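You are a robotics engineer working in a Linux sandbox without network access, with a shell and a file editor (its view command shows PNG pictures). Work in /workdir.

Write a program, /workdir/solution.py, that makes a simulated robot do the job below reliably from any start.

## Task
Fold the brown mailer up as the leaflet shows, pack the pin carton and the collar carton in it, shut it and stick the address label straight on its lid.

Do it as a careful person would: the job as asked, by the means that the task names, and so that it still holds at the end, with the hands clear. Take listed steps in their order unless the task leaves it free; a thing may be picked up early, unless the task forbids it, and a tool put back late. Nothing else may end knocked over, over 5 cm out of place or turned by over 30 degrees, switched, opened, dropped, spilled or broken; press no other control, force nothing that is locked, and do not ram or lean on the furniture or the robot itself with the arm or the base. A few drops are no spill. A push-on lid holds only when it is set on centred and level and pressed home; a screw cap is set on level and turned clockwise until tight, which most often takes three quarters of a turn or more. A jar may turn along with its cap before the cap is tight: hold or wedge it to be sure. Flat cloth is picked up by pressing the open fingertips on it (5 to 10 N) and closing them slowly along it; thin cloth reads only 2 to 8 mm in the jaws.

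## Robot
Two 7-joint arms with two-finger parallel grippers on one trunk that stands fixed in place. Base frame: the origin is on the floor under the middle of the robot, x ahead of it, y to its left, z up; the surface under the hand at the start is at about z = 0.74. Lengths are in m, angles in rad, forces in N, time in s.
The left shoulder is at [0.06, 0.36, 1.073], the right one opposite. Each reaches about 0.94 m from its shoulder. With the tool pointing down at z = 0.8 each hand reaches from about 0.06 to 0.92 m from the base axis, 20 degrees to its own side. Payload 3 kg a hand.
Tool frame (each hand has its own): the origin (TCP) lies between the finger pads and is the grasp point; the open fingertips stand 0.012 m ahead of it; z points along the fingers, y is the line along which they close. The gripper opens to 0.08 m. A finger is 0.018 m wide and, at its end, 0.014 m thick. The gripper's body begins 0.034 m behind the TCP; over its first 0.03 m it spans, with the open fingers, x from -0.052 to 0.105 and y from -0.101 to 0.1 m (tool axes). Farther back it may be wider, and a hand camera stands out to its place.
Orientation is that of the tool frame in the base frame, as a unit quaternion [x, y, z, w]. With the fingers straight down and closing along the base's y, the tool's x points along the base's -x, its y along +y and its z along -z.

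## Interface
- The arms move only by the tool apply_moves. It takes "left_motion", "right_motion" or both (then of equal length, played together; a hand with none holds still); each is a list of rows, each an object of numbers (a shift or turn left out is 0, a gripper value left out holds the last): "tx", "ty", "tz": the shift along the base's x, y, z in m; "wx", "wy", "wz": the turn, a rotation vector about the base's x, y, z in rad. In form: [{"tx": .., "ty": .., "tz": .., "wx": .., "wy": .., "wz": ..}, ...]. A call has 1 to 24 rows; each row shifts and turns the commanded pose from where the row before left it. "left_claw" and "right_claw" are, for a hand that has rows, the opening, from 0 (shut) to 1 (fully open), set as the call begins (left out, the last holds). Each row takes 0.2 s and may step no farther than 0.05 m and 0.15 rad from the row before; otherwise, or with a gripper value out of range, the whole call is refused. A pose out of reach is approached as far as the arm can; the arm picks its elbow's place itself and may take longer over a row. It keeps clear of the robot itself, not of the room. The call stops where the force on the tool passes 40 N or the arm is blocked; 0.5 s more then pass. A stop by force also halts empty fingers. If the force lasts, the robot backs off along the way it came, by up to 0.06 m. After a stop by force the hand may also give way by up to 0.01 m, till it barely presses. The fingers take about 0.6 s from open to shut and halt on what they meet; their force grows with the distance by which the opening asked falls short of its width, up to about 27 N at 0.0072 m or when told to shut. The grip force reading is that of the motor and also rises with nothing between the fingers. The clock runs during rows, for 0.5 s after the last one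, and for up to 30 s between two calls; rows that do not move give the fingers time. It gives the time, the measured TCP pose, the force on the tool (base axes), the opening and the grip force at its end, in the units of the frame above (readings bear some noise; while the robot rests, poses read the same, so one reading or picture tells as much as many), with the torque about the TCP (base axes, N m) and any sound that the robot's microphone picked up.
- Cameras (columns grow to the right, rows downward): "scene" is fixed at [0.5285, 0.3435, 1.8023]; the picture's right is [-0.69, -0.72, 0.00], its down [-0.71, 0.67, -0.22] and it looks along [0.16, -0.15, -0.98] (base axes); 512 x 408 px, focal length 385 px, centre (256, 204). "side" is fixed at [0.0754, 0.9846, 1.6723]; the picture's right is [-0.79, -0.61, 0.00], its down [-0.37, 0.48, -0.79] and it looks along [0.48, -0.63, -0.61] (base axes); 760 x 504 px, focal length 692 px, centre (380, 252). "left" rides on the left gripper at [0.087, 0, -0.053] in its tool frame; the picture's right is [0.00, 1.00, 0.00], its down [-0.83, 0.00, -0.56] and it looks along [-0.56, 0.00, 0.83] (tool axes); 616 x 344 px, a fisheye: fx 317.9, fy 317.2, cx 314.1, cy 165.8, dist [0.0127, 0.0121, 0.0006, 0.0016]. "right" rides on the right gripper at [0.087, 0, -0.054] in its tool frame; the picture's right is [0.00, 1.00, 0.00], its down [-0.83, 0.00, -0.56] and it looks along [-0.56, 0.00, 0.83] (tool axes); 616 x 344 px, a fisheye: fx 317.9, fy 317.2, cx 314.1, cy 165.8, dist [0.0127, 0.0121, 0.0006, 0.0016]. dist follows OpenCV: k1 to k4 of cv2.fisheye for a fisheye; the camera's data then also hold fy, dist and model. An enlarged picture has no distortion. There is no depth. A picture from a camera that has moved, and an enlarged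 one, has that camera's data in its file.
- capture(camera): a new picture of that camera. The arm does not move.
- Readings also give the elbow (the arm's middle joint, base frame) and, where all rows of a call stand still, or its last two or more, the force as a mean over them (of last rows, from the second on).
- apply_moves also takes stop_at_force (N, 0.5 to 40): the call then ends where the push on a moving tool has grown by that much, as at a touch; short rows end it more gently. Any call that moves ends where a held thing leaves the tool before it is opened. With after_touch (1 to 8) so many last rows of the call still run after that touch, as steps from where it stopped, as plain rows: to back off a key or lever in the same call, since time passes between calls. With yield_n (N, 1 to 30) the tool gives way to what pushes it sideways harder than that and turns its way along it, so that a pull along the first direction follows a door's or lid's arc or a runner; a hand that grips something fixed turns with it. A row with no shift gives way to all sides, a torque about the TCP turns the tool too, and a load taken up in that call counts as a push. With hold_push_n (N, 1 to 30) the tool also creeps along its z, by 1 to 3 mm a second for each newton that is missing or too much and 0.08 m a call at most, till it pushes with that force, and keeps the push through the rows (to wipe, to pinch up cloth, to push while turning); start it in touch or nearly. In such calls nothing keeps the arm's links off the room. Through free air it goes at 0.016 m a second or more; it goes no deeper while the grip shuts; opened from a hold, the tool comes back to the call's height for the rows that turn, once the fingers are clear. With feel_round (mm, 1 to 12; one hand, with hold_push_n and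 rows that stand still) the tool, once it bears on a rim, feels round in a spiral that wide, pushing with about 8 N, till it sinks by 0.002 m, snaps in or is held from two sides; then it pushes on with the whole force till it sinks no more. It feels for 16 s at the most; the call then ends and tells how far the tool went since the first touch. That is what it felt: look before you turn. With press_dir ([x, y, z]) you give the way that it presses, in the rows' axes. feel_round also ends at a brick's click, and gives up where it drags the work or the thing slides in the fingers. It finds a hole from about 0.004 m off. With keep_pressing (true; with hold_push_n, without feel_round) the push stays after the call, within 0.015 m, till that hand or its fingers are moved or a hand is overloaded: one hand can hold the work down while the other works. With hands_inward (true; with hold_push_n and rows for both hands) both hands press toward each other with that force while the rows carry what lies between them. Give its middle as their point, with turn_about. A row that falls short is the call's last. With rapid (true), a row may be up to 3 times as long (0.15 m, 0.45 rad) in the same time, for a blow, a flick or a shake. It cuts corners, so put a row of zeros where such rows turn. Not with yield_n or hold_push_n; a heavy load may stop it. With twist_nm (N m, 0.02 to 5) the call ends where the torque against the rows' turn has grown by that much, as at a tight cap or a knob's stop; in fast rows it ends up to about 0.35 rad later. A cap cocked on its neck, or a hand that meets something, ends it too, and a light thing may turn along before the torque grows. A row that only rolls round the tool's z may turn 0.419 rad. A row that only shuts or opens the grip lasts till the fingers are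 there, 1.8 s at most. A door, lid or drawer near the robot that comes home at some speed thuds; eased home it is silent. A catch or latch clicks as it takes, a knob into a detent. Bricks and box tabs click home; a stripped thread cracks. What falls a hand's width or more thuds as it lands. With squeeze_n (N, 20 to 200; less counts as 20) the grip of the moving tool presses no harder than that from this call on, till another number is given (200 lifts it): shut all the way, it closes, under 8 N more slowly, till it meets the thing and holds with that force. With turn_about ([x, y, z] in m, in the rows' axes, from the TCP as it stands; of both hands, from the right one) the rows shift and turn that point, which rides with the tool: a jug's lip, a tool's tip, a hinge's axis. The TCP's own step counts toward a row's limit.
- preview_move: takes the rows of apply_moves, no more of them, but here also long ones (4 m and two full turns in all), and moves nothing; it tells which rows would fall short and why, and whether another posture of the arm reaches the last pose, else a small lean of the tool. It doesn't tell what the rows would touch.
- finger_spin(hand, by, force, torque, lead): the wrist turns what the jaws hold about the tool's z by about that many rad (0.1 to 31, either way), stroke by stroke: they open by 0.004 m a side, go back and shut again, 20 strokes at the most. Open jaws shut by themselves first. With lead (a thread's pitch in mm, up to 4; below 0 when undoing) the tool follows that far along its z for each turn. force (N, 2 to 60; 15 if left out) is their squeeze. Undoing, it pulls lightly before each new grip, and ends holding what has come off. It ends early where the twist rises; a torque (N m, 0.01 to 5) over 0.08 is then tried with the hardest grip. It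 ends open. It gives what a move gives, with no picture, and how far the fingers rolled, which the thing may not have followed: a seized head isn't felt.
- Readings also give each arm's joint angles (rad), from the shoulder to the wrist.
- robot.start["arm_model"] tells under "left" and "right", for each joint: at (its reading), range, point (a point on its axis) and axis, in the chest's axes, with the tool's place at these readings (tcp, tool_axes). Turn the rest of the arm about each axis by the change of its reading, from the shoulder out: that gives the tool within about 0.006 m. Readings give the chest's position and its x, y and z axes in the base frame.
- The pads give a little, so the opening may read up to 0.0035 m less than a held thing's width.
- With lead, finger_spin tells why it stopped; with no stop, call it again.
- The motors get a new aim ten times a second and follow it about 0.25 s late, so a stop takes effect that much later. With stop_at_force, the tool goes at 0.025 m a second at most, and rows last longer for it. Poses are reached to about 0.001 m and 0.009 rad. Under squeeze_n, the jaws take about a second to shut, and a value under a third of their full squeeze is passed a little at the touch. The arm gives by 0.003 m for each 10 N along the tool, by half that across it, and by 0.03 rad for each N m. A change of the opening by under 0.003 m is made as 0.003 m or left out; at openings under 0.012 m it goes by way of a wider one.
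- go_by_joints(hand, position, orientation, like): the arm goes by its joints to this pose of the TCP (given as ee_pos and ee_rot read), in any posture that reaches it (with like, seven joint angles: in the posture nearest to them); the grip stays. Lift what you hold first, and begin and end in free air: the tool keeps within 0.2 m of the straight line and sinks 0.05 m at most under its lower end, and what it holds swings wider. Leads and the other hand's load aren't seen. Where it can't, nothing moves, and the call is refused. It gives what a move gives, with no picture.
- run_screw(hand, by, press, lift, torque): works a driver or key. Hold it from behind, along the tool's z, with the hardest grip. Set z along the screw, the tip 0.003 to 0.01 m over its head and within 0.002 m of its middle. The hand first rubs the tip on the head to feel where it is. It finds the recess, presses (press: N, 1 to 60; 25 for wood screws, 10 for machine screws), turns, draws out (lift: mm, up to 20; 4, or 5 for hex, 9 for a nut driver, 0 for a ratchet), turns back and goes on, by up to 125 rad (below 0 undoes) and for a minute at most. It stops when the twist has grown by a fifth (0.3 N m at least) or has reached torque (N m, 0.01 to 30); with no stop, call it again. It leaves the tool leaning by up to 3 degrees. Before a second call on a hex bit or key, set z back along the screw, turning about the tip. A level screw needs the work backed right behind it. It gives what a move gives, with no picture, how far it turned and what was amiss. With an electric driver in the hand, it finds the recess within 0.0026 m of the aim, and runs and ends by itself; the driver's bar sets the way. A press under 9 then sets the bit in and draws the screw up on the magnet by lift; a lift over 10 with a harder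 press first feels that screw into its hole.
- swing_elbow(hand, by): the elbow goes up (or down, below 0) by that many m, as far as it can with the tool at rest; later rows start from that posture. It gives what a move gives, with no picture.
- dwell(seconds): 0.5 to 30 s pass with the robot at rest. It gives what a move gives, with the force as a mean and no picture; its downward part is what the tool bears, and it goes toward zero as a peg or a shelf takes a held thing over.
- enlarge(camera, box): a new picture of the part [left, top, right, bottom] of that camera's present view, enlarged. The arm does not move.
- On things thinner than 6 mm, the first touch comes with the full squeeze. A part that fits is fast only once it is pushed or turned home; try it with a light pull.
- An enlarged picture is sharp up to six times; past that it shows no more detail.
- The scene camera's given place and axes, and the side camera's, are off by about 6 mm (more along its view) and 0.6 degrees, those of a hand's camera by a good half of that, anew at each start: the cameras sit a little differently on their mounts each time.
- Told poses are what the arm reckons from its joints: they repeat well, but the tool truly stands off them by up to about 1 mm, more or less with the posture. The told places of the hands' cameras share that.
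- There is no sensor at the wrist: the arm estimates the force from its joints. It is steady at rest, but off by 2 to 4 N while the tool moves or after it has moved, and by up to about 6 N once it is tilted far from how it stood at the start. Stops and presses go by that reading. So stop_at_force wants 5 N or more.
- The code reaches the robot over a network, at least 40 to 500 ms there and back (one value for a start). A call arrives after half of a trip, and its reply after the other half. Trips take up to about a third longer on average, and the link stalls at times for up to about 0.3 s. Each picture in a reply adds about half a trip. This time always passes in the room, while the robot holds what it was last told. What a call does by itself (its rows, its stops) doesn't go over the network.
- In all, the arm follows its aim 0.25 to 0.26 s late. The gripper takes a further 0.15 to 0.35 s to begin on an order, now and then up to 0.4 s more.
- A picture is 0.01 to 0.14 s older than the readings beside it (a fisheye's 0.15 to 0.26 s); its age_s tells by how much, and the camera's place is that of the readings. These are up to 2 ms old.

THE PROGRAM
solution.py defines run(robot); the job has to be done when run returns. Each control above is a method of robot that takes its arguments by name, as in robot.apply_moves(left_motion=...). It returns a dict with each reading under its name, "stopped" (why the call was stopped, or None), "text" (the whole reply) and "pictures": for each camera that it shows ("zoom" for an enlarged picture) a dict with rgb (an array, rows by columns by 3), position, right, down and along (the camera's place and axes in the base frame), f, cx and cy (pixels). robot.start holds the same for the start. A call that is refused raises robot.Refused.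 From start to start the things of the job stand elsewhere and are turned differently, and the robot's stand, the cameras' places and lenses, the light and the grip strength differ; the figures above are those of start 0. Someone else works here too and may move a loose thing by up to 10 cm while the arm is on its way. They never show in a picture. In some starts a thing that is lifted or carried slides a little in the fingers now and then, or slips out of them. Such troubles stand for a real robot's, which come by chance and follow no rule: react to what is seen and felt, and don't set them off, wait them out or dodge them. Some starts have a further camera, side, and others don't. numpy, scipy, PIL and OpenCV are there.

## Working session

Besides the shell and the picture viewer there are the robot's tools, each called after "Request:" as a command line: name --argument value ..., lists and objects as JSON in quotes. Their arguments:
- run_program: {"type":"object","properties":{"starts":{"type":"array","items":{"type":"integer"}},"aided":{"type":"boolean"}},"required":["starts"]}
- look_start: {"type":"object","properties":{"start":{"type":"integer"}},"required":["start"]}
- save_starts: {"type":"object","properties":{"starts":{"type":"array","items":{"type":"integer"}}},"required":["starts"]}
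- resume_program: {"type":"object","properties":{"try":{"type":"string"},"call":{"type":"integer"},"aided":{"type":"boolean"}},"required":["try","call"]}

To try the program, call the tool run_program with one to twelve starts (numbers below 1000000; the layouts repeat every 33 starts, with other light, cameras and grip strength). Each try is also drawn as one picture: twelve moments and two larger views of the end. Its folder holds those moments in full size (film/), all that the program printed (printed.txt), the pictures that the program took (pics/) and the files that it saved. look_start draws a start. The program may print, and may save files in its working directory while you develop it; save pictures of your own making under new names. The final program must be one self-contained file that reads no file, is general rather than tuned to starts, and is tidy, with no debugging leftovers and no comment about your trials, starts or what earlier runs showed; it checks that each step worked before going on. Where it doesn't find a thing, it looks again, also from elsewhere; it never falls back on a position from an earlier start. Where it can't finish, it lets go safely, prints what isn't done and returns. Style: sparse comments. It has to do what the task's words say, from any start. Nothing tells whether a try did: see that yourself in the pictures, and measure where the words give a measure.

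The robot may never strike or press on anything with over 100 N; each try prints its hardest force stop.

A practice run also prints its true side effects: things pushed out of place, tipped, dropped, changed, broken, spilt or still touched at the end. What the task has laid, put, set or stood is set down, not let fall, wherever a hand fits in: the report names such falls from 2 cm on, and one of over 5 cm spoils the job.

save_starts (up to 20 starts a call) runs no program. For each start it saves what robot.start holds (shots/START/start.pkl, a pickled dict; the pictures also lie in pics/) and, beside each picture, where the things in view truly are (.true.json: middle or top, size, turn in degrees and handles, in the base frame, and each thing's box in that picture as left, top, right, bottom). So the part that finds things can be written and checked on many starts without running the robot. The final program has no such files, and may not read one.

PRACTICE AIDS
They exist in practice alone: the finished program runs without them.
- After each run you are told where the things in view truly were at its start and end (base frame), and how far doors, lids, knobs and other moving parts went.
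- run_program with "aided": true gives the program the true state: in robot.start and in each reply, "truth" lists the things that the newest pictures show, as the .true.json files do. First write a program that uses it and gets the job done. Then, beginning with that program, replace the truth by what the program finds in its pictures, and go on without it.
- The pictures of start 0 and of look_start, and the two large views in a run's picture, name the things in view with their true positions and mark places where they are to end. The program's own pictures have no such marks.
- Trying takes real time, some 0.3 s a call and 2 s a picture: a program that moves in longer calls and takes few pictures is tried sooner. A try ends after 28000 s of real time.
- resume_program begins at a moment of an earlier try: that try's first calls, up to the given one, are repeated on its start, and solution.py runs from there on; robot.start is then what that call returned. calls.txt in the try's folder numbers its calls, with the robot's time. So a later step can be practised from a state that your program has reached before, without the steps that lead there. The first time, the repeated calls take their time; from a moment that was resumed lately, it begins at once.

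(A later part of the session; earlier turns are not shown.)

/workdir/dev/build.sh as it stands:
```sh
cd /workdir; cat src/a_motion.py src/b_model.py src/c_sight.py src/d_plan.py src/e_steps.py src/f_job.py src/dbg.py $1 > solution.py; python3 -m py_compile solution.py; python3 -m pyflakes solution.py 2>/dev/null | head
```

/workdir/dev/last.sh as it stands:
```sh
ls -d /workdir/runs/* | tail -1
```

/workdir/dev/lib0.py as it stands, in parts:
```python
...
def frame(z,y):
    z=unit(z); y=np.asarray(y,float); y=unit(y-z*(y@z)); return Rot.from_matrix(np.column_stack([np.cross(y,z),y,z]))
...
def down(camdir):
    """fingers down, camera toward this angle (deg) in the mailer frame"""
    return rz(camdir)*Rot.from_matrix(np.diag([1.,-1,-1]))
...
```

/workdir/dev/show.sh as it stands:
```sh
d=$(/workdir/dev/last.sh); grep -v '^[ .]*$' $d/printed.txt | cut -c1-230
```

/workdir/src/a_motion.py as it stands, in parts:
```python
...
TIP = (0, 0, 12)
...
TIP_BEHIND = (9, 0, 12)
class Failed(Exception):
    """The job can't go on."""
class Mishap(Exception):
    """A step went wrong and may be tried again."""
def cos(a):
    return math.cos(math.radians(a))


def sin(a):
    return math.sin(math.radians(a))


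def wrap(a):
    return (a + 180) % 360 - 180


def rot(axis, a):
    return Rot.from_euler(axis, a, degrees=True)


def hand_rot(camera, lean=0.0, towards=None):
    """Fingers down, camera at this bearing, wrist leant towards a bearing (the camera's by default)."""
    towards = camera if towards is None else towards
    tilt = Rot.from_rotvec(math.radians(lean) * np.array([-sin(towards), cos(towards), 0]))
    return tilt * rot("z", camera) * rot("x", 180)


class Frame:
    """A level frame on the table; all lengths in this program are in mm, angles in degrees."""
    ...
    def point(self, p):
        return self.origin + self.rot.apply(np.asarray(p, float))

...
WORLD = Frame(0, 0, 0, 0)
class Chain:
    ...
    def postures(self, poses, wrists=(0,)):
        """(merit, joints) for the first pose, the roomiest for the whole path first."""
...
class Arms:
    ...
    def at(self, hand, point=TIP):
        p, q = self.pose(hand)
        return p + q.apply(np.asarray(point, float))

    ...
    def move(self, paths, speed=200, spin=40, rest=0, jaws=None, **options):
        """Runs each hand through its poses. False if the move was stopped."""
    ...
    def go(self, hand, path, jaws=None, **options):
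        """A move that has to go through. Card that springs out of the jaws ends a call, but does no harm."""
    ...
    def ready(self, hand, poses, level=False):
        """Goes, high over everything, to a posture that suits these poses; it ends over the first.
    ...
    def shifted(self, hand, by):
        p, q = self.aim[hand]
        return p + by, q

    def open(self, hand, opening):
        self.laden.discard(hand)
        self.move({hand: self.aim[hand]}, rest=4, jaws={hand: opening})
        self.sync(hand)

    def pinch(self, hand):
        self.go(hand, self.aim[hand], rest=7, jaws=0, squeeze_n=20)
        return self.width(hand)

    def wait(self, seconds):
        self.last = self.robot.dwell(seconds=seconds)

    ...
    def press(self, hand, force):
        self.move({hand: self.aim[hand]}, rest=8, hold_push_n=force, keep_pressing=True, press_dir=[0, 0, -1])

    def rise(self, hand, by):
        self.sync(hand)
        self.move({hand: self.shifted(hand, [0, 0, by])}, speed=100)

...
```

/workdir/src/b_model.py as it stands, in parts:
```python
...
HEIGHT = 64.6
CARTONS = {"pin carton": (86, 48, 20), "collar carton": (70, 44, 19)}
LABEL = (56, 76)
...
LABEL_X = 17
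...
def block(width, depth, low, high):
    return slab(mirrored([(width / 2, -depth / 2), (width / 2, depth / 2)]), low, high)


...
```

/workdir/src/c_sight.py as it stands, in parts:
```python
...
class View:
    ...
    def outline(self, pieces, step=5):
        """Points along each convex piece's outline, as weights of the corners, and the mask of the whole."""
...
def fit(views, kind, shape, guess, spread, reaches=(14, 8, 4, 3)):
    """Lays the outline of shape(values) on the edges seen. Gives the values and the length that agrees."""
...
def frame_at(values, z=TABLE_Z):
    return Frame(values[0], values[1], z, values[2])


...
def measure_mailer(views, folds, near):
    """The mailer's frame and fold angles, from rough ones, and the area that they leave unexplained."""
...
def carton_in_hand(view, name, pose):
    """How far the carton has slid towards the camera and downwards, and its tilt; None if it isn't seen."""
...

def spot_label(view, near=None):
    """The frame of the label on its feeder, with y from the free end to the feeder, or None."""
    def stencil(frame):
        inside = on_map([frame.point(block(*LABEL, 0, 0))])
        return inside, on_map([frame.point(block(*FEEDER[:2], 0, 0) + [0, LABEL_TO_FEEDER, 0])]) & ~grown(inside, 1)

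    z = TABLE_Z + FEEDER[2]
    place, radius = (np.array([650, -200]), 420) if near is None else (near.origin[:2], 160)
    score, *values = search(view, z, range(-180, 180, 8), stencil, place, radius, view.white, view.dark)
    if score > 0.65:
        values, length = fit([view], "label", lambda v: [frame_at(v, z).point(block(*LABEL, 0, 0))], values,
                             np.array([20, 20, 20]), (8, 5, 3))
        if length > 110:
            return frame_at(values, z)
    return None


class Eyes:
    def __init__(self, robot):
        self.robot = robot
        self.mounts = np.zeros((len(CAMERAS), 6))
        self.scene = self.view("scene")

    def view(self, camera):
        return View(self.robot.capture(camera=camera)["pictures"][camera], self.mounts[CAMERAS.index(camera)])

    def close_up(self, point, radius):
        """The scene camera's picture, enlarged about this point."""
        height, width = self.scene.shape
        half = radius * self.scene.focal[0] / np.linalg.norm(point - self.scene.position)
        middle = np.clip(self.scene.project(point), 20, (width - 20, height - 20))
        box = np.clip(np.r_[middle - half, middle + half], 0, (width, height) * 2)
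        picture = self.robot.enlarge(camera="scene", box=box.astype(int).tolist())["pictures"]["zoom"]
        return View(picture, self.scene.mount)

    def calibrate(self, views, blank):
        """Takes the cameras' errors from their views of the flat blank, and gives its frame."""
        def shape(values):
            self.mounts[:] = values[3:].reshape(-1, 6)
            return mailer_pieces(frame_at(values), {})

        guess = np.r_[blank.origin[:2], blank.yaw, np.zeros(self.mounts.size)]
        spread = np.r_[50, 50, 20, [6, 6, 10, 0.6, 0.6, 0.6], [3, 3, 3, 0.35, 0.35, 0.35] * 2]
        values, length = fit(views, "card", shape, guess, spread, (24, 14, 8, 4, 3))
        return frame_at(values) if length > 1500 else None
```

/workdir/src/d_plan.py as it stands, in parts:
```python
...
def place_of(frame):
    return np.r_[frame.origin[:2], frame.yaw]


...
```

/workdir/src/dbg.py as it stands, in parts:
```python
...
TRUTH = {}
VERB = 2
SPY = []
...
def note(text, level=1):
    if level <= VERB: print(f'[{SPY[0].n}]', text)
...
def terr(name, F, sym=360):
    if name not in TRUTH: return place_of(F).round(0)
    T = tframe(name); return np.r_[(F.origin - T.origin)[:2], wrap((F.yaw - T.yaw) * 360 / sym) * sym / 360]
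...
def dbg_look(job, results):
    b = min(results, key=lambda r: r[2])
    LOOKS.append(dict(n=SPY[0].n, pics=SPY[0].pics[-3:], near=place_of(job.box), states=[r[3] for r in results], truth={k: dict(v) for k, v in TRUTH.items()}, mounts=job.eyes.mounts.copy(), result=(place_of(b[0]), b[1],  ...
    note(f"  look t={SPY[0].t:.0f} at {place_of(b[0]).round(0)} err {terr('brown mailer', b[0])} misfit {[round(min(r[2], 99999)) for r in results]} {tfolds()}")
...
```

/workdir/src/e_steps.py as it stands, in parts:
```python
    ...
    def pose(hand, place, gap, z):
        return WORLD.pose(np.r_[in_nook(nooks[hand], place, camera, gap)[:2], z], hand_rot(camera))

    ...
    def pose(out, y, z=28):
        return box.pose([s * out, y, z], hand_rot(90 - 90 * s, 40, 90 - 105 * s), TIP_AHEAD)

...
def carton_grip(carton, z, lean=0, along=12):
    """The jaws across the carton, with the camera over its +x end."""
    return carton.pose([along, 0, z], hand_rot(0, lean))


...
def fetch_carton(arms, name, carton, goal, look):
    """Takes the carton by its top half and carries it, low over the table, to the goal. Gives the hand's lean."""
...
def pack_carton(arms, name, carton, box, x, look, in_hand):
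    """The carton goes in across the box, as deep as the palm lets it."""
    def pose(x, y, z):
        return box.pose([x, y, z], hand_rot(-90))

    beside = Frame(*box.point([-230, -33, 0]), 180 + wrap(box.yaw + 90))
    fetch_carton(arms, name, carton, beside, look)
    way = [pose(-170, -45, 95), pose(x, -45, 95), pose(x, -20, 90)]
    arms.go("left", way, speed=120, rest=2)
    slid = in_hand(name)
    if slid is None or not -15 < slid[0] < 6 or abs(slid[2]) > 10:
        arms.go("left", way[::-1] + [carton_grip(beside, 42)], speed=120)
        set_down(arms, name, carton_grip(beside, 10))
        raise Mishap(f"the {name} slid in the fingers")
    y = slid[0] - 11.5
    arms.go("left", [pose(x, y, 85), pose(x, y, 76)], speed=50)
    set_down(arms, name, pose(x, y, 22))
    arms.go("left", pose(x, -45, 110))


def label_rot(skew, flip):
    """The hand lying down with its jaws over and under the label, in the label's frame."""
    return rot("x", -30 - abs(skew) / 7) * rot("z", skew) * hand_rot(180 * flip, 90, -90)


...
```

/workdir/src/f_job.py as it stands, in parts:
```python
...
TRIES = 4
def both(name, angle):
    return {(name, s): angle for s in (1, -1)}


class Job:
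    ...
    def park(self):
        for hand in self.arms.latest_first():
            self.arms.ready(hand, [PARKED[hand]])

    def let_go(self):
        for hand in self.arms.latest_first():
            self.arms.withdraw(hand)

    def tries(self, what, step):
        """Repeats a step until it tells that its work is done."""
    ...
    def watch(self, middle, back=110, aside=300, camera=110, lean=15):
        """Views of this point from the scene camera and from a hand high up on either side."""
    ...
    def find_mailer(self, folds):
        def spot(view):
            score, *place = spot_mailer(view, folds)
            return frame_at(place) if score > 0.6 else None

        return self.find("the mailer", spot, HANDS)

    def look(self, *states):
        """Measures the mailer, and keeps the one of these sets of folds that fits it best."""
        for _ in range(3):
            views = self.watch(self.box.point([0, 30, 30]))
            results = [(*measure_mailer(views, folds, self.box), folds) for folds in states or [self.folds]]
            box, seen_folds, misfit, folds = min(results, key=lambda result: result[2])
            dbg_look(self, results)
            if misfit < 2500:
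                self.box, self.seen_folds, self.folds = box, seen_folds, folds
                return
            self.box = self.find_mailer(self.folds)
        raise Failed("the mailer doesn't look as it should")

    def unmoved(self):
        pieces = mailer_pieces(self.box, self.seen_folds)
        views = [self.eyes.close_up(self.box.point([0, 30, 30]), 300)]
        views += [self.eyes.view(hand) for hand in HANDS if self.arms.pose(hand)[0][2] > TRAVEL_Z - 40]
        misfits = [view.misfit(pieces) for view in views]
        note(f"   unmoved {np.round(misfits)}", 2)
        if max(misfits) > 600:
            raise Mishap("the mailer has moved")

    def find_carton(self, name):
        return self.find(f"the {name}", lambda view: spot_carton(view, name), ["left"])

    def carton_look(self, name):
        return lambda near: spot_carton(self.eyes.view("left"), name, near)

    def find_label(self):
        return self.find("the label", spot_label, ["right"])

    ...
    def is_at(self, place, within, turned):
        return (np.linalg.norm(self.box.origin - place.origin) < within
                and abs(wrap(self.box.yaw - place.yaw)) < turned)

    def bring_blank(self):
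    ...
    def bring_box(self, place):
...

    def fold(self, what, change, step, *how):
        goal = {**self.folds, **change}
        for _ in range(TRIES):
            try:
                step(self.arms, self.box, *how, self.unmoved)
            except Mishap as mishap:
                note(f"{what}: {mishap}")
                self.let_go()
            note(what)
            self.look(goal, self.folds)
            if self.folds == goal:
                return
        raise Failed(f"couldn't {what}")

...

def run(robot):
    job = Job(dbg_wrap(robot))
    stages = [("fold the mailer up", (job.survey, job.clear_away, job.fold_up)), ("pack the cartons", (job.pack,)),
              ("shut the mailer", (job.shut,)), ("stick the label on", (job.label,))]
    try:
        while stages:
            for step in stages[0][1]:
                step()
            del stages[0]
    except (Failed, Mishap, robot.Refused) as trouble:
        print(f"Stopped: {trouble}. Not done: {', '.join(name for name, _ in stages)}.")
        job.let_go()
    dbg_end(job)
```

```bash
cd /workdir; bash dev/show.sh
```

```text
[1] survey t=1016 blank [538. 139. -86.] err [ -0.6 -11.9   1.7] cartons [([ -4.3, 320.7,  38.3]), ([-188.2, -128.4,  -76.7])] edge 350.0 places [([528.,  80.]), ([545., 140.])] room 21 21
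[7]   look t=1020 at [538. 150. -88.] err [-1.3 -0.8  0.1] misfit [2992] lbe=87 lfe=88 liw=58 low=44 lwt=53 rfe=89 rwt=93 tf=17
[14]   look t=1032 at [538. 150. -88.] err [-1.4 -1.   0.1] misfit [1691] lbe=87 lfe=88 liw=58 low=44 lwt=53 rfe=89 riw=86 row=90 rwt=93 tf=17
[26] in hand [ 0.2  0.5 -1.9] 65
[38]   look t=1085 at [538. 150. -88.] err [-1.4 -0.9  0.2] misfit [2314] bw=89 fw=90 lbe=87 lfe=88 liw=58 low=44 lwt=53 rbe=89 rfe=89 riw=86 row=90 rwt=93 tf=17
[41] fold a wing in: the fingers met the wall's top
[43] fold a wing in
[50]   look t=1114 at [538. 150. -88.] err [-1.5 -0.9  0.2] misfit [3963, 2129] bw=89 fw=90 lbe=87 lfe=88 liw=58 low=41 lwt=53 rbe=89 rfe=89 riw=86 row=90 rwt=93 tf=17
[53] fold a wing in: the fingers met the wall's top
[55] fold a wing in
[62]   look t=1146 at [537. 150. -88.] err [-1.5 -0.7  0.2] misfit [3583, 1006] bw=89 fw=90 lbe=86 lfe=88 liw=58 low=40 lwt=53 rbe=89 rfe=89 riw=86 row=90 rwt=93 tf=17
[65] fold a wing in: the fingers met the wall's top
[67] fold a wing in
[74]   look t=1175 at [538. 150. -88.] err [-1.5 -0.6  0.2] misfit [2467, 1239] bw=89 fw=90 lbe=84 lfe=88 liw=58 low=40 lwt=53 rbe=89 rfe=89 riw=86 row=90 rwt=93 tf=17
[77] fold a wing in: the fingers met the wall's top
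[79] fold a wing in
[86]   look t=1206 at [538. 150. -88.] err [-1.4 -1.   0.1] misfit [4137, 2245] bw=89 fw=90 lbe=84 lfe=88 liw=58 low=40 lwt=53 rbe=89 rfe=89 riw=86 row=90 rwt=93 tf=17
FAILED couldn't fold a wing in
[87] end address label [397.  23.  75.] yaw -2.0 tilt 0
[87] end pin carton [-9. -2. 13.] yaw 92.0 tilt 0
[87] end collar carton [35. -0. 22.] yaw -88.0 tilt 30
[87] bw=89 fw=90 lbe=84 lfe=88 liw=58 low=40 lwt=53 rbe=89 rfe=89 riw=86 row=90 rwt=93 tf=17
[87] end t=1206
```

```bash
cd /workdir; python3 - <<'EOF'
s=open('src/f_job.py').read()
a=s.index('    def look(self'); b=s.index('    def unmoved(self')
s=s[:a]+'''    def look(self, *others):
        """Measures the mailer, which has the folds that it had or one of these other sets."""
        for _ in range(3):
            views = self.watch(self.box.point([0, 30, 30]))
            results = [(*measure_mailer(views, folds, self.box), folds) for folds in (*others, self.folds)]
            box, seen_folds, misfit, folds = min(results, key=lambda result: result[2])
            dbg_look(self, results)
            if misfit < 2500:
                self.box, self.seen_folds, self.folds = box, seen_folds, folds
                return
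            self.box = self.find_mailer(self.folds)
        raise Failed("the mailer doesn't look as it should")

'''+s[b:]
a=s.index('    def fold(self'); b=s.index('def run(robot)')
s=s[:a]+'''    def fold(self, what, change, step, *how, halfway=()):
        before = self.folds
        for _ in range(TRIES):
            try:
                step(self.arms, self.box, *how, self.unmoved)
            except Mishap as mishap:
                note(f"{what}: {mishap}")
                self.let_go()
            note(what)
            self.look(*({**before, **folds} for folds in (change, *halfway)))
            if all(abs(self.seen_folds.get(name, 0) - angle) < 12 + abs(angle) / 8 for name, angle in change.items()):
                self.folds = {**before, **change}
                return
        raise Failed(f"couldn't {what}")

    def fold_up(self):
        self.bring_blank()
        self.fold("raise the front wall", {"front": 88, **both("front ear", -18)}, fold_front)
        self.fold("raise the back wall", {"back": 85, "tuck": 17, **both("back ear", -10)}, fold_back)
        self.bring_box(self.places[1])
        for s in (1, -1):
            front, back = {("front ear", s): 88}, {("back ear", s): 87}
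            self.fold("turn the ears in", {**front, **back, "back": 80}, fold_ears, s, halfway=(front, back))
        for s in (1, -1):
            self.bring_box(self.places[1])
            self.fold("raise a side wall", {("outer", s): 49, ("inner", s): 12}, raise_side, s)
            self.fold("roll a side wall in", {("outer", s): 90, ("top", s): 91, ("inner", s): 88, "back": 89},
                      roll_side, s, s == 1, halfway=[{("outer", s): 44, ("top", s): 53, ("inner", s): 58}])

    def is_packed(self, name, x):
        self.arms.ready("left", [self.box.pose([0, -10, 310], hand_rot(-90))])
        self.arms.wait(0.5)
        return carton_inside(self.eyes.view("left"), name, self.box, x)

    def pack(self):
        def step(name, x):
            self.look()
            if not self.is_packed(name, x):
                self.park()
                pack_carton(self.arms, name, self.find_carton(name), self.box, x, self.carton_look(name),
                            lambda: carton_in_hand(self.eyes.view("left"), name, self.arms.pose("left")))
            return self.is_packed(name, x)

        self.bring_box(self.places[1])
        for name, x in zip(CARTONS, (-24, 28)):
            self.tries(f"pack the {name}", lambda: step(name, x))
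        self.look()

    def shut(self):
        for s in (1, -1):
            self.fold("fold a wing in", {("wing", s): 93}, fold_wing, s)
        self.fold("fold the tuck", {"tuck": 50}, fold_tuck)
        self.fold("shut the lid", {"lid": 91.5, "tuck": 88, "back": 91}, shut_lid)

    def label(self):
        def take():
            self.park()
            rough = self.find_label()
            over = WORLD.pose([*(rough.origin[:2] - [30, 0]), 930], hand_rot(180))
            self.arms.ready("right", [over])
            self.arms.go("right", over, jaws=80, rest=2)
            label = spot_label(self.eyes.view("right"), rough)
            if label is None:
                raise Mishap("the label isn't where it was")
            grip[:] = label_grip(self.arms, label, self.box)
            note(f"label {place_of(label).round(1)} err {terr('address label', label)} grip {grip}")
            self.arms.ready("left", [WORLD.pose([*(label.origin[:2] + [-60, 330]), 1048], hand_rot(90, 15))])
            take_label(self.arms, label, grip, lambda: spot_label(self.eyes.view("left"), label))
            return True

        grip = []
        self.tries("take the label", take)
        self.arms.ready("left", [self.box.pose([-200, 60, 308], hand_rot(180))])
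        stick_label(self.arms, self.box, grip,
                    lambda *hold: label_in_hand([self.eyes.close_up(self.box.point([0, 0, 80]), 150), self.eyes.view("left")], *hold))
        self.look()
        place = label_on_lid(self.views(self.box.point([0, 0, 65])), self.box)
        note(f"label on lid {place}")
        self.park()
        if place is None or abs(place[2]) > 8:
            raise Failed("the label doesn't lie straight on the lid")


'''+s[b:]
open('src/f_job.py','w').write(s)

s=open('src/c_sight.py').read()
s=s.replace('''def spot_label(view''','''def carton_inside(view, name, box, x):
    length, width, height = CARTONS[name]
    top = view.outline([box.point(block(width - 16, length - 30, height + 2, height + 3) + [x, 0, 0])])[1]
    note(f"inside {(~view.green & ~view.brown)[top].mean():.2f}")
    return (~view.green & ~view.brown)[top].mean() > 0.6


def spot_label(view''')
s=s.replace('''class Eyes:''','''def label_in_hand(views, pinch, depth, pitch):
    """(x, y, yaw) by which the label is off in a pinch at this frame, this far from its middle; None if unseen."""
    def shape(values):
        corners = block(*LABEL, 0, 0) + [values[0], values[1] + depth, 0]
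        return [pinch.point((rot("x", -values[3]) * rot("z", values[2])).apply(corners))]

    values, agreed = fit(views, "label", shape, (0, 0, 0, pitch + 4), np.array([5, 3, 8, 4]), (14, 8, 5, 3))
    note(f"label in hand {values} {agreed}")
    return values[:3] if agreed > 120 else None


def label_on_lid(views, box):
    """The label's (x, y, yaw) on the shut mailer, or None."""
    def shape(values):
        return [box.point(frame_at(values, HEIGHT).point(block(*LABEL, 0, 0)))]

    values, agreed = fit(views, "label", shape, (LABEL_X, 0, 0), np.array([20, 20, 20]), (20, 10, 5, 3))
    return values if agreed > 200 else None


class Eyes:''')
open('src/c_sight.py','w').write(s)

s=open('src/e_steps.py').read()
s=s.replace('''    beside = Frame(*box.point([-230, -33, 0]), 180 + wrap(box.yaw + 90))
    fetch_carton(arms, name, carton, beside, look)
    way = [pose(-170, -45, 95), pose(x, -45, 95), pose(x, -20, 90)]
    arms.go("left", way, speed=120, rest=2)
    slid = in_hand(name)
''','''    beside = Frame(*box.point([-230, -8, 0]), 180 + wrap(box.yaw + 90))
    fetch_carton(arms, name, carton, beside, look)
    way = [pose(-200, -20, 42), pose(-200, -20, 92), pose(x, -17, 92)]
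    arms.go("left", way, speed=120, rest=2)
    slid = in_hand()
''')
s=s.replace('''way[::-1] + [carton_grip(beside, 42)]''','''way[::-1] + [carton_grip(beside, 42)]''')
a=s.index('def label_rot(')
s=s[:a]+'''def label_pitch(skew):
    return 30 + abs(skew) / 7


def label_depth(skew):
    """How far the fingertips stay from the label's middle, where its glue begins."""
    return 24 + 9 * abs(sin(skew))


def label_path(frame, skew, flip, steps):
    """Poses of the hand lying down, jaws over and under the label; a step is (y, back along the fingers, z)."""
    q = rot("x", -label_pitch(skew)) * rot("z", skew) * hand_rot(180 * flip, 90, -90)
    return [frame.pose([back * sin(skew), y - label_depth(skew) - back * cos(skew), z], q) for y, back, z in steps]


def taking_path(label, skew, flip):
    return label_path(label, skew, flip, ((0, 50, 130), (0, 32, 15), (0, 26, 2), (0, 0, 1), (3, 0, 22), (-6, 0, 70),
                                          (-30, 0, 130)))


def laying_path(lid, skew, flip):
    return label_path(lid, skew, flip, ((-16, 0, 180), (11, 0, 45), (11, 0, 34), (6.5, 0, 24), (3.5, 0, 15),
                                        (8, 0, 24), (8, 22, 28), (8, 47, 36), (8, 70, 70)))


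def on_lid(box, x=0, y=0, yaw=0):
    return Frame(*box.point([LABEL_X + x, y, 63]), box.yaw + yaw)


def label_grip(arms, label, box):
    """(skew, flip): the straightest hold with which the right arm can both take the label and lay it."""
    for skew in (0, 15, -15, 30, -30, 42, -42):
        for flip in (0, 1):
            paths = taking_path(label, skew, flip), laying_path(on_lid(box), skew, flip)
            if all(arms.chains["right"].postures(path, (0, -2, 2)) for path in paths):
                return skew, flip
    raise Failed("the right arm finds no hold on the label")


def take_label(arms, label, grip, look):
    path = taking_path(label, *grip)
    arms.ready("right", path, level=True)
    arms.go("right", path[1:3], speed=100, jaws=30, rest=2)
    seen = look()
    note(f"label again {seen and place_of(seen) - place_of(label)}")
    if seen is not None and np.linalg.norm(seen.origin - label.origin) > 8:
        raise Mishap("the label isn't where it was")
    arms.go("right", path[3], speed=40, rest=1)
    arms.pinch("right")
    arms.laden.add("right")
    arms.go("right", path[4:], speed=25)


def stick_label(arms, box, grip, in_hand):
    """The right hand lays the label's far end on the lid; the left holds that end, then presses all of it down."""
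    def dab(y, z, lean=0, x=0):
        return on_lid(box).pose([x, y, z + 0.7 + 0.045 * y], hand_rot(90, lean), TIP_BEHIND if lean else TIP)

    path = laying_path(on_lid(box), *grip)
    arms.ready("right", path, level=True)
    arms.go("right", path[1], speed=100, rest=3)
    depth = label_depth(grip[0])
    off = in_hand(Frame(*arms.at("right"), box.yaw), depth, label_pitch(grip[0]))
    if off is None:
        raise Failed("the label isn't in the fingers")
    path = laying_path(on_lid(box, -off[0], -off[1], -off[2]), *grip)
    arms.go("right", path[1:5], speed=15, rest=2)
    aside = dab(50, 60, 25, -150)
    arms.ready("left", [aside, dab(33, 0, 25)])
    arms.go("left", [aside, dab(50, 40, 25), dab(33, 5, 25)], speed=100, jaws=16)
    arms.move({"left": dab(33, -6, 25)}, speed=10, stop_at_force=6)
    arms.press("left", 10)
    arms.laden.discard("right")
    arms.go("right", path[5], speed=20, jaws=16, rest=2)
    arms.go("right", path[6:], speed=20)
    arms.go("right", arms.shifted("right", box.rot.apply([150, -20, 60])))
    arms.rise("left", 20)
    arms.move({"right": arms.shifted("right", [0, -80, 120])})
    for y in (29, 14, -1, -16, -30):
        arms.go("left", [dab(y, 12), dab(y, 3)], speed=60)
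        arms.go("left", dab(y, -5), speed=15, rest=3)
        arms.go("left", dab(y, 12), speed=60)
'''
open('src/e_steps.py','w').write(s)
EOF
bash dev/build.sh; sed -n '/^def rise/,+3p;/    def rise/,+3p' src/a_motion.py
```

```text
    def rise(self, hand, by):
        self.sync(hand)
        self.move({hand: self.shifted(hand, [0, 0, by])}, speed=100)
```

```bash
cd /workdir; python3 - <<'EOF'
s=open('src/f_job.py').read()
s=s.replace('''        stick_label(self.arms, self.box, grip,
                    lambda *hold: label_in_hand([self.eyes.close_up(self.box.point([0, 0, 80]), 150), self.eyes.view("left")], *hold))
''','''        self.arms.ready("right", laying_path(on_lid(self.box), *grip), level=True)
        box, _, misfit = measure_mailer(views(300), self.folds, self.box)
        note(f"glance {place_of(box) - place_of(self.box)} {misfit}")
        if misfit < 600 and not self.is_at(box, 4, 3):
            self.box = box
        stick_label(self.arms, self.box, grip, lambda *hold: label_in_hand(views(150), *hold))
''').replace('''        grip = []
''','''        def views(radius):
            return [self.eyes.close_up(self.box.point([0, 0, 70]), radius), self.eyes.view("left")]

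        grip = []
''')
open('src/f_job.py','w').write(s)
s=open('src/e_steps.py').read()
s=s.replace('''    path = laying_path(on_lid(box), *grip)
    arms.ready("right", path, level=True)
    arms.go("right", path[1], speed=100, rest=3)
''','''    arms.go("right", laying_path(on_lid(box), *grip)[:2], speed=100, rest=3)
''')
open('src/e_steps.py','w').write(s)
EOF
sed -i 's/^VERB = 2/VERB = 1/' src/dbg.py; sed -i 's/note(f"   unmoved {np.round(misfits)}", 2)/note(f"   unmoved {np.round(misfits)}", 1 if max(misfits) > 200 else 2)/' src/f_job.py
cat > dev/logs.sh <<'EOF'
# usage: logs.sh runnumber [pattern to drop]
for d in /workdir/runs/$1_*; do echo "== $d"; grep -v '^[ .]*$' $d/printed.txt | grep -Ev "${2:-zzzz}" | cut -c1-${3:-200}; done
EOF
bash dev/build.sh
```

```text
(no output)
```

Request:
run_program --starts '[1,17,30,9]' --aided true

```text
start 1: the program ran to its end; ended at 1102 s after 499 calls; force stops 1, the hardest at 40 N; side effects: none; picture: runs/049_start1/film.png
truly, at the start (base frame, m): brown mailer middle [0.5, -0.035, 0.741], turned 119.0 degrees; pin carton middle [0.412, 0.279, 0.75], turned -164.0 degrees; brown mailer inside top [0.497, -0.037, 0.743], turned 119.0 degrees; collar carton middle [0.696, 0.303, 0.749], turned -18.0 degrees; address label middle [0.436, -0.372, 0.815], turned -86.0 degrees; brown mailer left wall top middle [0.575, -0.171, 0.741], turned to -0.0 degrees (shut 90.0, open 0.0); brown mailer left inner wall middle [0.592, -0.2, 0.741], turned to -0.0 degrees (shut 90.0, open 0.0); brown mailer left outer wall middle [0.558, -0.14, 0.741], turned to -0.0 degrees (shut 90.0, open 0.0); brown mailer left back ear middle [0.481, -0.169, 0.741], turned to 0.0 degrees (shut 90.0, open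 0.0); brown mailer left front ear middle [0.624, -0.09, 0.741], turned to -0.0 degrees (shut 90.0, open 0.0); label feeder middle [0.481, -0.369, 0.777], turned -86.0 degrees; brown mailer left lid wing middle [0.405, -0.202, 0.741], turned to 0.0 degrees (shut 90.0, open 0.0); brown mailer back wall middle [0.428, -0.075, 0.741], turned to -0.0 degrees (shut 90.0, open 0.0); brown mailer front wall middle [0.573, 0.005, 0.741], turned to 0.0 degrees (shut 90.0, open 0.0); brown mailer right front ear middle [0.52, 0.099, 0.741], turned to -0.0 degrees (shut 90.0, open 0.0); brown mailer lid middle [0.356, -0.115, 0.741], turned to -0.0 degrees (shut 90.0, open 0.0)
truly, at the end (base frame, m): brown mailer middle [0.537, 0.062, 0.741], turned -88.0 degrees; pin carton middle [0.617, 0.565, 0.75], turned -180.0 degrees; brown mailer inside top [0.541, 0.062, 0.743], turned -88.0 degrees; collar carton middle [0.483, 0.564, 0.749], turned 0.0 degrees; address label middle [0.436, -0.372, 0.815], turned -86.0 degrees; label feeder middle [0.481, -0.369, 0.777], turned -86.0 degrees; brown mailer left lid wing middle [0.617, 0.165, 0.85], turned to 0.1 degrees (shut 90.0, open 0.0); brown mailer right lid wing middle [0.625, -0.035, 0.85], turned to 0.1 degrees (shut 90.0, open 0.0); brown mailer left inner wall middle [0.53, 0.25, 0.742], turned to 0.7 degrees (shut 90.0, open 0.0); brown mailer right inner wall middle [0.545, -0.127, 0.742], turned to -0.0 degrees (shut 90.0, open 0.0); brown mailer left wall top middle [0.532, 0.217, 0.742], turned to -0.3 degrees (shut 90.0, open 0.0); brown mailer right wall top middle [0.543, -0.093, 0.742], turned to 0.1 degrees (shut 90.0, open 0.0); brown mailer right front ear middle [0.512, -0.024, 0.772], turned to 89.8 degrees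 (shut 90.0, open 0.0); brown mailer left front ear middle [0.505, 0.146, 0.772], turned to 89.9 degrees (shut 90.0, open 0.0); brown mailer tuck flap middle [0.635, 0.066, 0.925], turned to 17.6 degrees (shut 90.0, open 0.0); brown mailer left back ear middle [0.573, 0.149, 0.777], turned to 87.1 degrees (shut 90.0, open 0.0)
truly, parts that move: brown mailer left wall top turns from 90 (shut) to 0 (open) degrees: -0 at the start, -0.3 to 1.1 on the way, -0.3 at the end; brown mailer left inner wall turns from 90 (shut) to 0 (open) degrees: -0 at the start, -0 to 1.1 on the way, 0.7 at the end; brown mailer left outer wall turns from 90 (shut) to 0 (open) degrees: -0 at the start, -1.9 to 0.2 on the way, 0 at the end; brown mailer left back ear turns from 90 (shut) to 0 (open) degrees: 0 at the start, -25.8 to 149.4 on the way, 87.1 at the end; brown mailer left front ear turns from 90 (shut) to 0 (open) degrees: -0 at the start, -53.9 to 151.2 on the way, 89.9 at the end; brown mailer left lid wing turns from 90 (shut) to 0 (open) degrees: 0 at the start, 0 to 0.1 on the way, 0.1 at the end; brown mailer back wall turns from 90 (shut) to 0 (open) degrees: -0 at the start, -0.1 to 147.4 on the way, 73.5 at the end; brown mailer front wall turns from 90 (shut) to 0 (open) degrees: 0 at the start, 0 to 153.8 on the way, 89.3 at the end

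start 17: the program ran to its end; ended at 1050 s after 455 calls; force stops 0; side effects: none; picture: runs/049_start17/film.png
truly, at the start (base frame, m): brown mailer middle [0.762, 0.017, 0.741], turned 79.0 degrees; pin carton middle [0.678, 0.36, 0.75], turned 104.0 degrees; brown mailer inside top [0.758, 0.017, 0.743], turned 79.0 degrees; collar carton middle [0.625, 0.223, 0.749], turned 50.0 degrees; address label middle [0.761, -0.335, 0.815], turned -83.0 degrees; brown mailer left inner wall middle [0.726, -0.169, 0.741], turned to -0.0 degrees (shut 90.0, open 0.0); brown mailer left wall top middle [0.732, -0.135, 0.741], turned to -0.0 degrees (shut 90.0, open 0.0); brown mailer left back ear middle [0.661, -0.073, 0.741], turned to 0.0 degrees (shut 90.0, open 0.0); brown mailer left outer wall middle [0.739, -0.101, 0.741], turned to -0.0 degrees (shut 90.0, open 0.0); brown mailer left lid wing middle [0.581, -0.05, 0.741], turned to 0.0 degrees (shut 90.0, open 0.0); label feeder middle [0.806, -0.329, 0.777], turned -83.0 degrees; brown mailer right lid wing middle [0.619, 0.146, 0.741], turned to 0.0 degrees (shut 90.0, open 0.0); brown mailer left front ear middle [0.821, -0.104, 0.741], turned to -0.0 degrees (shut 90.0, open 0.0); brown mailer right back ear middle [0.702, 0.138, 0.741], turned to 0.0 degrees (shut 90.0, open 0.0); brown mailer back wall middle [0.68, 0.033, 0.741], turned to -0.0 degrees (shut 90.0, open 0.0); brown mailer lid middle [0.6, 0.048, 0.741], turned to -0.0 degrees (shut 90.0, open 0.0)
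truly, at the end (base frame, m): brown mailer middle [0.583, 0.005, 0.741], turned -88.0 degrees; pin carton middle [0.575, 0.566, 0.75], turned 180.0 degrees; brown mailer inside top [0.587, 0.005, 0.743], turned -88.0 degrees; collar carton middle [0.712, 0.567, 0.749], turned 179.0 degrees; address label middle [0.761, -0.335, 0.815], turned -83.0 degrees; brown mailer left lid wing middle [0.662, 0.109, 0.85], turned to 0.0 degrees (shut 90.0, open 0.0); brown mailer right lid wing middle [0.67, -0.091, 0.85], turned to 0.1 degrees (shut 90.0, open 0.0); brown mailer left inner wall middle [0.575, 0.194, 0.742], turned to 0.1 degrees (shut 90.0, open 0.0); brown mailer right inner wall middle [0.591, -0.184, 0.742], turned to -0.1 degrees (shut 90.0, open 0.0); brown mailer left wall top middle [0.577, 0.16, 0.742], turned to -0.0 degrees (shut 90.0, open 0.0); brown mailer right wall top middle [0.59, -0.15, 0.742], turned to -0.1 degrees (shut 90.0, open 0.0); brown mailer right front ear middle [0.556, -0.081, 0.773], turned to 89.7 degrees (shut 90.0, open 0.0); brown mailer left front ear middle [0.549, 0.089, 0.773], turned to 90.1 degrees (shut 90.0, open 0.0); brown mailer tuck flap middle [0.68, 0.009, 0.926], turned to 17.1 degrees (shut 90.0, open 0.0); brown mailer left back ear middle [0.618, 0.093, 0.777], turned to 86.8 degrees (shut 90.0, open 0.0); brown mailer right back ear middle [0.626, -0.083, 0.776], turned to 77.1 degrees (shut 90.0, open 0.0)
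truly, parts that move: brown mailer left inner wall turns from 90 (shut) to 0 (open) degrees: -0 at the start, -0 to 0.2 on the way, 0.1 at the end; brown mailer left wall top turns from 90 (shut) to 0 (open) degrees: -0 at the start, -0 to 1.7 on the way, -0 at the end; brown mailer left back ear turns from 90 (shut) to 0 (open) degrees: 0 at the start, -23.9 to 151.1 on the way, 86.8 at the end; brown mailer left outer wall turns from 90 (shut) to 0 (open) degrees: -0 at the start, -1.7 to 0.8 on the way, 0 at the end; brown mailer left lid wing turns from 90 (shut) to 0 (open) degrees: 0 at the start, 0 to 0 on the way, 0 at the end; brown mailer right lid wing turns from 90 (shut) to 0 (open) degrees: 0 at the start, 0 to 0.3 on the way, 0.1 at the end; brown mailer left front ear turns from 90 (shut) to 0 (open) degrees: -0 at the start, -28.5 to 151.5 on the way, 90.1 at the end; brown mailer right back ear turns from 90 (shut) to 0 (open) degrees: 0 at the start, -23.9 to 147.1 on the way, 77.1 at the end

start 30: the program ran to its end; ended at 974 s after 458 calls; force stops 1, the hardest at 40 N; side effects: none; picture: runs/049_start30/film.png
truly, at the start (base frame, m): brown mailer middle [0.639, 0.178, 0.741], turned 124.0 degrees; pin carton middle [0.568, 0.478, 0.75], turned -89.0 degrees; brown mailer inside top [0.636, 0.176, 0.743], turned 124.0 degrees; collar carton middle [0.938, 0.34, 0.749], turned -26.0 degrees; address label middle [0.644, -0.135, 0.815], turned -74.0 degrees; brown mailer left lid wing middle [0.56, 0.003, 0.741], turned to 0.0 degrees (shut 90.0, open 0.0); label feeder middle [0.688, -0.122, 0.777], turned -74.0 degrees; brown mailer left back ear middle [0.632, 0.043, 0.741], turned to 0.0 degrees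 (shut 90.0, open 0.0); brown mailer lid middle [0.503, 0.085, 0.741], turned to -0.0 degrees (shut 90.0, open 0.0); brown mailer tuck flap middle [0.439, 0.042, 0.741], turned to -0.0 degrees (shut 90.0, open 0.0); brown mailer back wall middle [0.571, 0.131, 0.741], turned to -0.0 degrees (shut 90.0, open 0.0); brown mailer left wall top middle [0.727, 0.05, 0.741], turned to -0.0 degrees (shut 90.0, open 0.0); brown mailer left outer wall middle [0.707, 0.079, 0.741], turned to -0.0 degrees (shut 90.0, open 0.0); brown mailer left inner wall middle [0.746, 0.022, 0.741], turned to -0.0 degrees (shut 90.0, open 0.0); brown mailer right inner wall middle [0.533, 0.334, 0.741], turned to -0.0 degrees (shut 90.0, open 0.0); brown mailer right wall top middle [0.552, 0.306, 0.741], turned to -0.0 degrees (shut 90.0, open 0.0)
truly, at the end (base frame, m): brown mailer middle [0.533, 0.233, 0.741], turned -87.0 degrees; pin carton middle [0.527, 0.715, 0.75], turned 0.0 degrees; brown mailer inside top [0.537, 0.233, 0.743], turned -87.0 degrees; collar carton middle [0.663, 0.717, 0.749], turned 0.0 degrees; address label middle [0.644, -0.135, 0.815], turned -74.0 degrees; brown mailer left lid wing middle [0.58, 0.336, 0.854], turned to -0.0 degrees (shut 90.0, open 0.0); brown mailer right lid wing middle [0.59, 0.136, 0.854], turned to 0.2 degrees (shut 90.0, open 0.0); brown mailer left inner wall middle [0.523, 0.422, 0.742], turned to 0.2 degrees (shut 90.0, open 0.0); brown mailer right wall top middle [0.537, 0.148, 0.804], turned to 94.0 degrees (shut 90.0, open 0.0); brown mailer tuck flap middle [0.578, 0.236, 0.931], turned to 16.8 degrees (shut 90.0, open 0.0); brown mailer left wall top middle [0.525, 0.388, 0.742], turned to -0.1 degrees (shut 90.0, open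 0.0); brown mailer left front ear middle [0.499, 0.318, 0.771], turned to 86.4 degrees (shut 90.0, open 0.0); brown mailer right front ear middle [0.508, 0.147, 0.771], turned to 89.5 degrees (shut 90.0, open 0.0); brown mailer right outer wall middle [0.537, 0.145, 0.773], turned to 89.6 degrees (shut 90.0, open 0.0); brown mailer right inner wall middle [0.537, 0.152, 0.773], turned to 85.3 degrees (shut 90.0, open 0.0); brown mailer left back ear middle [0.557, 0.322, 0.772], turned to 84.6 degrees (shut 90.0, open 0.0)
truly, parts that move: brown mailer left lid wing turns from 90 (shut) to 0 (open) degrees: 0 at the start, 0 to 0.1 on the way, -0 at the end; brown mailer left back ear turns from 90 (shut) to 0 (open) degrees: 0 at the start, -23.7 to 149.2 on the way, 84.6 at the end; brown mailer lid turns from 90 (shut) to 0 (open) degrees: -0 at the start, -0.5 to 10.2 on the way, 0 at the end; brown mailer tuck flap turns from 90 (shut) to 0 (open) degrees: -0 at the start, -0 to 38.9 on the way, 16.8 at the end; brown mailer back wall turns from 90 (shut) to 0 (open) degrees: -0 at the start, -0.1 to 146.6 on the way, 89.3 at the end; brown mailer left wall top turns from 90 (shut) to 0 (open) degrees: -0 at the start, -0.2 to 1.4 on the way, -0.1 at the end; brown mailer left outer wall turns from 90 (shut) to 0 (open) degrees: -0 at the start, -1.7 to 0.6 on the way, 0 at the end; brown mailer left inner wall turns from 90 (shut) to 0 (open) degrees: -0 at the start, -0 to 0.6 on the way, 0.2 at the end

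start 9: the program ran to its end; ended at 1005 s after 384 calls; force stops 2, the hardest at 40 N; side effects: none; picture: runs/049_start9/film.png
truly, at the start (base frame, m): brown mailer middle [0.63, 0.128, 0.741], turned 94.0 degrees; pin carton middle [0.581, 0.402, 0.75], turned -166.0 degrees; brown mailer inside top [0.626, 0.128, 0.743], turned 94.0 degrees; collar carton middle [0.743, 0.406, 0.749], turned 87.0 degrees; address label middle [0.568, -0.244, 0.815], turned -79.0 degrees; brown mailer right inner wall middle [0.616, 0.317, 0.741], turned to -0.0 degrees (shut 90.0, open 0.0); label feeder middle [0.612, -0.236, 0.777], turned -79.0 degrees; brown mailer right wall top middle [0.619, 0.283, 0.741], turned to -0.0 degrees (shut 90.0, open 0.0); brown mailer right back ear middle [0.541, 0.23, 0.741], turned to 0.0 degrees (shut 90.0, open 0.0); brown mailer right lid wing middle [0.459, 0.216, 0.741], turned to 0.0 degrees (shut 90.0, open 0.0); brown mailer right outer wall middle [0.621, 0.248, 0.741], turned to -0.0 degrees (shut 90.0, open 0.0); brown mailer left inner wall middle [0.644, -0.06, 0.741], turned to -0.0 degrees (shut 90.0, open 0.0); brown mailer left wall top middle [0.642, -0.026, 0.741], turned to -0.0 degrees (shut 90.0, open 0.0); brown mailer left outer wall middle [0.639, 0.009, 0.741], turned to -0.0 degrees (shut 90.0, open 0.0); brown mailer left front ear middle [0.719, 0.027, 0.741], turned to -0.0 degrees (shut 90.0, open 0.0); brown mailer right front ear middle [0.704, 0.242, 0.741], turned to -0.0 degrees (shut 90.0, open 0.0)
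truly, at the end (base frame, m): brown mailer middle [0.528, 0.141, 0.741], turned -91.0 degrees; pin carton middle [0.662, 0.595, 0.75], turned -180.0 degrees; brown mailer inside top [0.532, 0.141, 0.743], turned -91.0 degrees; collar carton middle [0.527, 0.595, 0.749], turned 180.0 degrees; address label middle [0.568, -0.244, 0.815], turned -79.0 degrees; brown mailer right lid wing middle [0.609, 0.041, 0.85], turned to 0.0 degrees (shut 90.0, open 0.0); brown mailer left lid wing middle [0.611, 0.241, 0.85], turned to 0.1 degrees (shut 90.0, open 0.0); label feeder middle [0.612, -0.236, 0.777], turned -79.0 degrees; brown mailer right inner wall middle [0.526, -0.047, 0.742], turned to -0.1 degrees (shut 90.0, open 0.0); brown mailer left inner wall middle [0.53, 0.33, 0.742], turned to 0.1 degrees (shut 90.0, open 0.0); brown mailer left front ear middle [0.471, 0.249, 0.771], turned to -15.5 degrees (shut 90.0, open 0.0); brown mailer right wall top middle [0.527, -0.013, 0.742], turned to 0.2 degrees (shut 90.0, open 0.0); brown mailer left wall top middle [0.53, 0.296, 0.742], turned to 0.0 degrees (shut 90.0, open 0.0); brown mailer right front ear middle [0.497, 0.057, 0.773], turned to 89.9 degrees (shut 90.0, open 0.0); brown mailer tuck flap middle [0.622, 0.14, 0.926], turned to 18.5 degrees (shut 90.0, open 0.0); brown mailer right back ear middle [0.565, 0.054, 0.776], turned to 85.8 degrees (shut 90.0, open 0.0)
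truly, parts that move: brown mailer right inner wall turns from 90 (shut) to 0 (open) degrees: -0 at the start, -0.1 to -0 on the way, -0.1 at the end; brown mailer right wall top turns from 90 (shut) to 0 (open) degrees: -0 at the start, -0 to 0.4 on the way, 0.2 at the end; brown mailer right back ear turns from 90 (shut) to 0 (open) degrees: 0 at the start, -26.5 to 147.9 on the way, 85.8 at the end; brown mailer right lid wing turns from 90 (shut) to 0 (open) degrees: 0 at the start, 0 to 0 on the way, 0 at the end; brown mailer right outer wall turns from 90 (shut) to 0 (open) degrees: -0 at the start, -0 to 0.3 on the way, 0 at the end; brown mailer left inner wall turns from 90 (shut) to 0 (open) degrees: -0 at the start, -0 to 0.2 on the way, 0.1 at the end; brown mailer left wall top turns from 90 (shut) to 0 (open) degrees: -0 at the start, -0 to 1.6 on the way, 0 at the end; brown mailer left outer wall turns from 90 (shut) to 0 (open) degrees: -0 at the start, -1.6 to 0.4 on the way, 0 at the end
```

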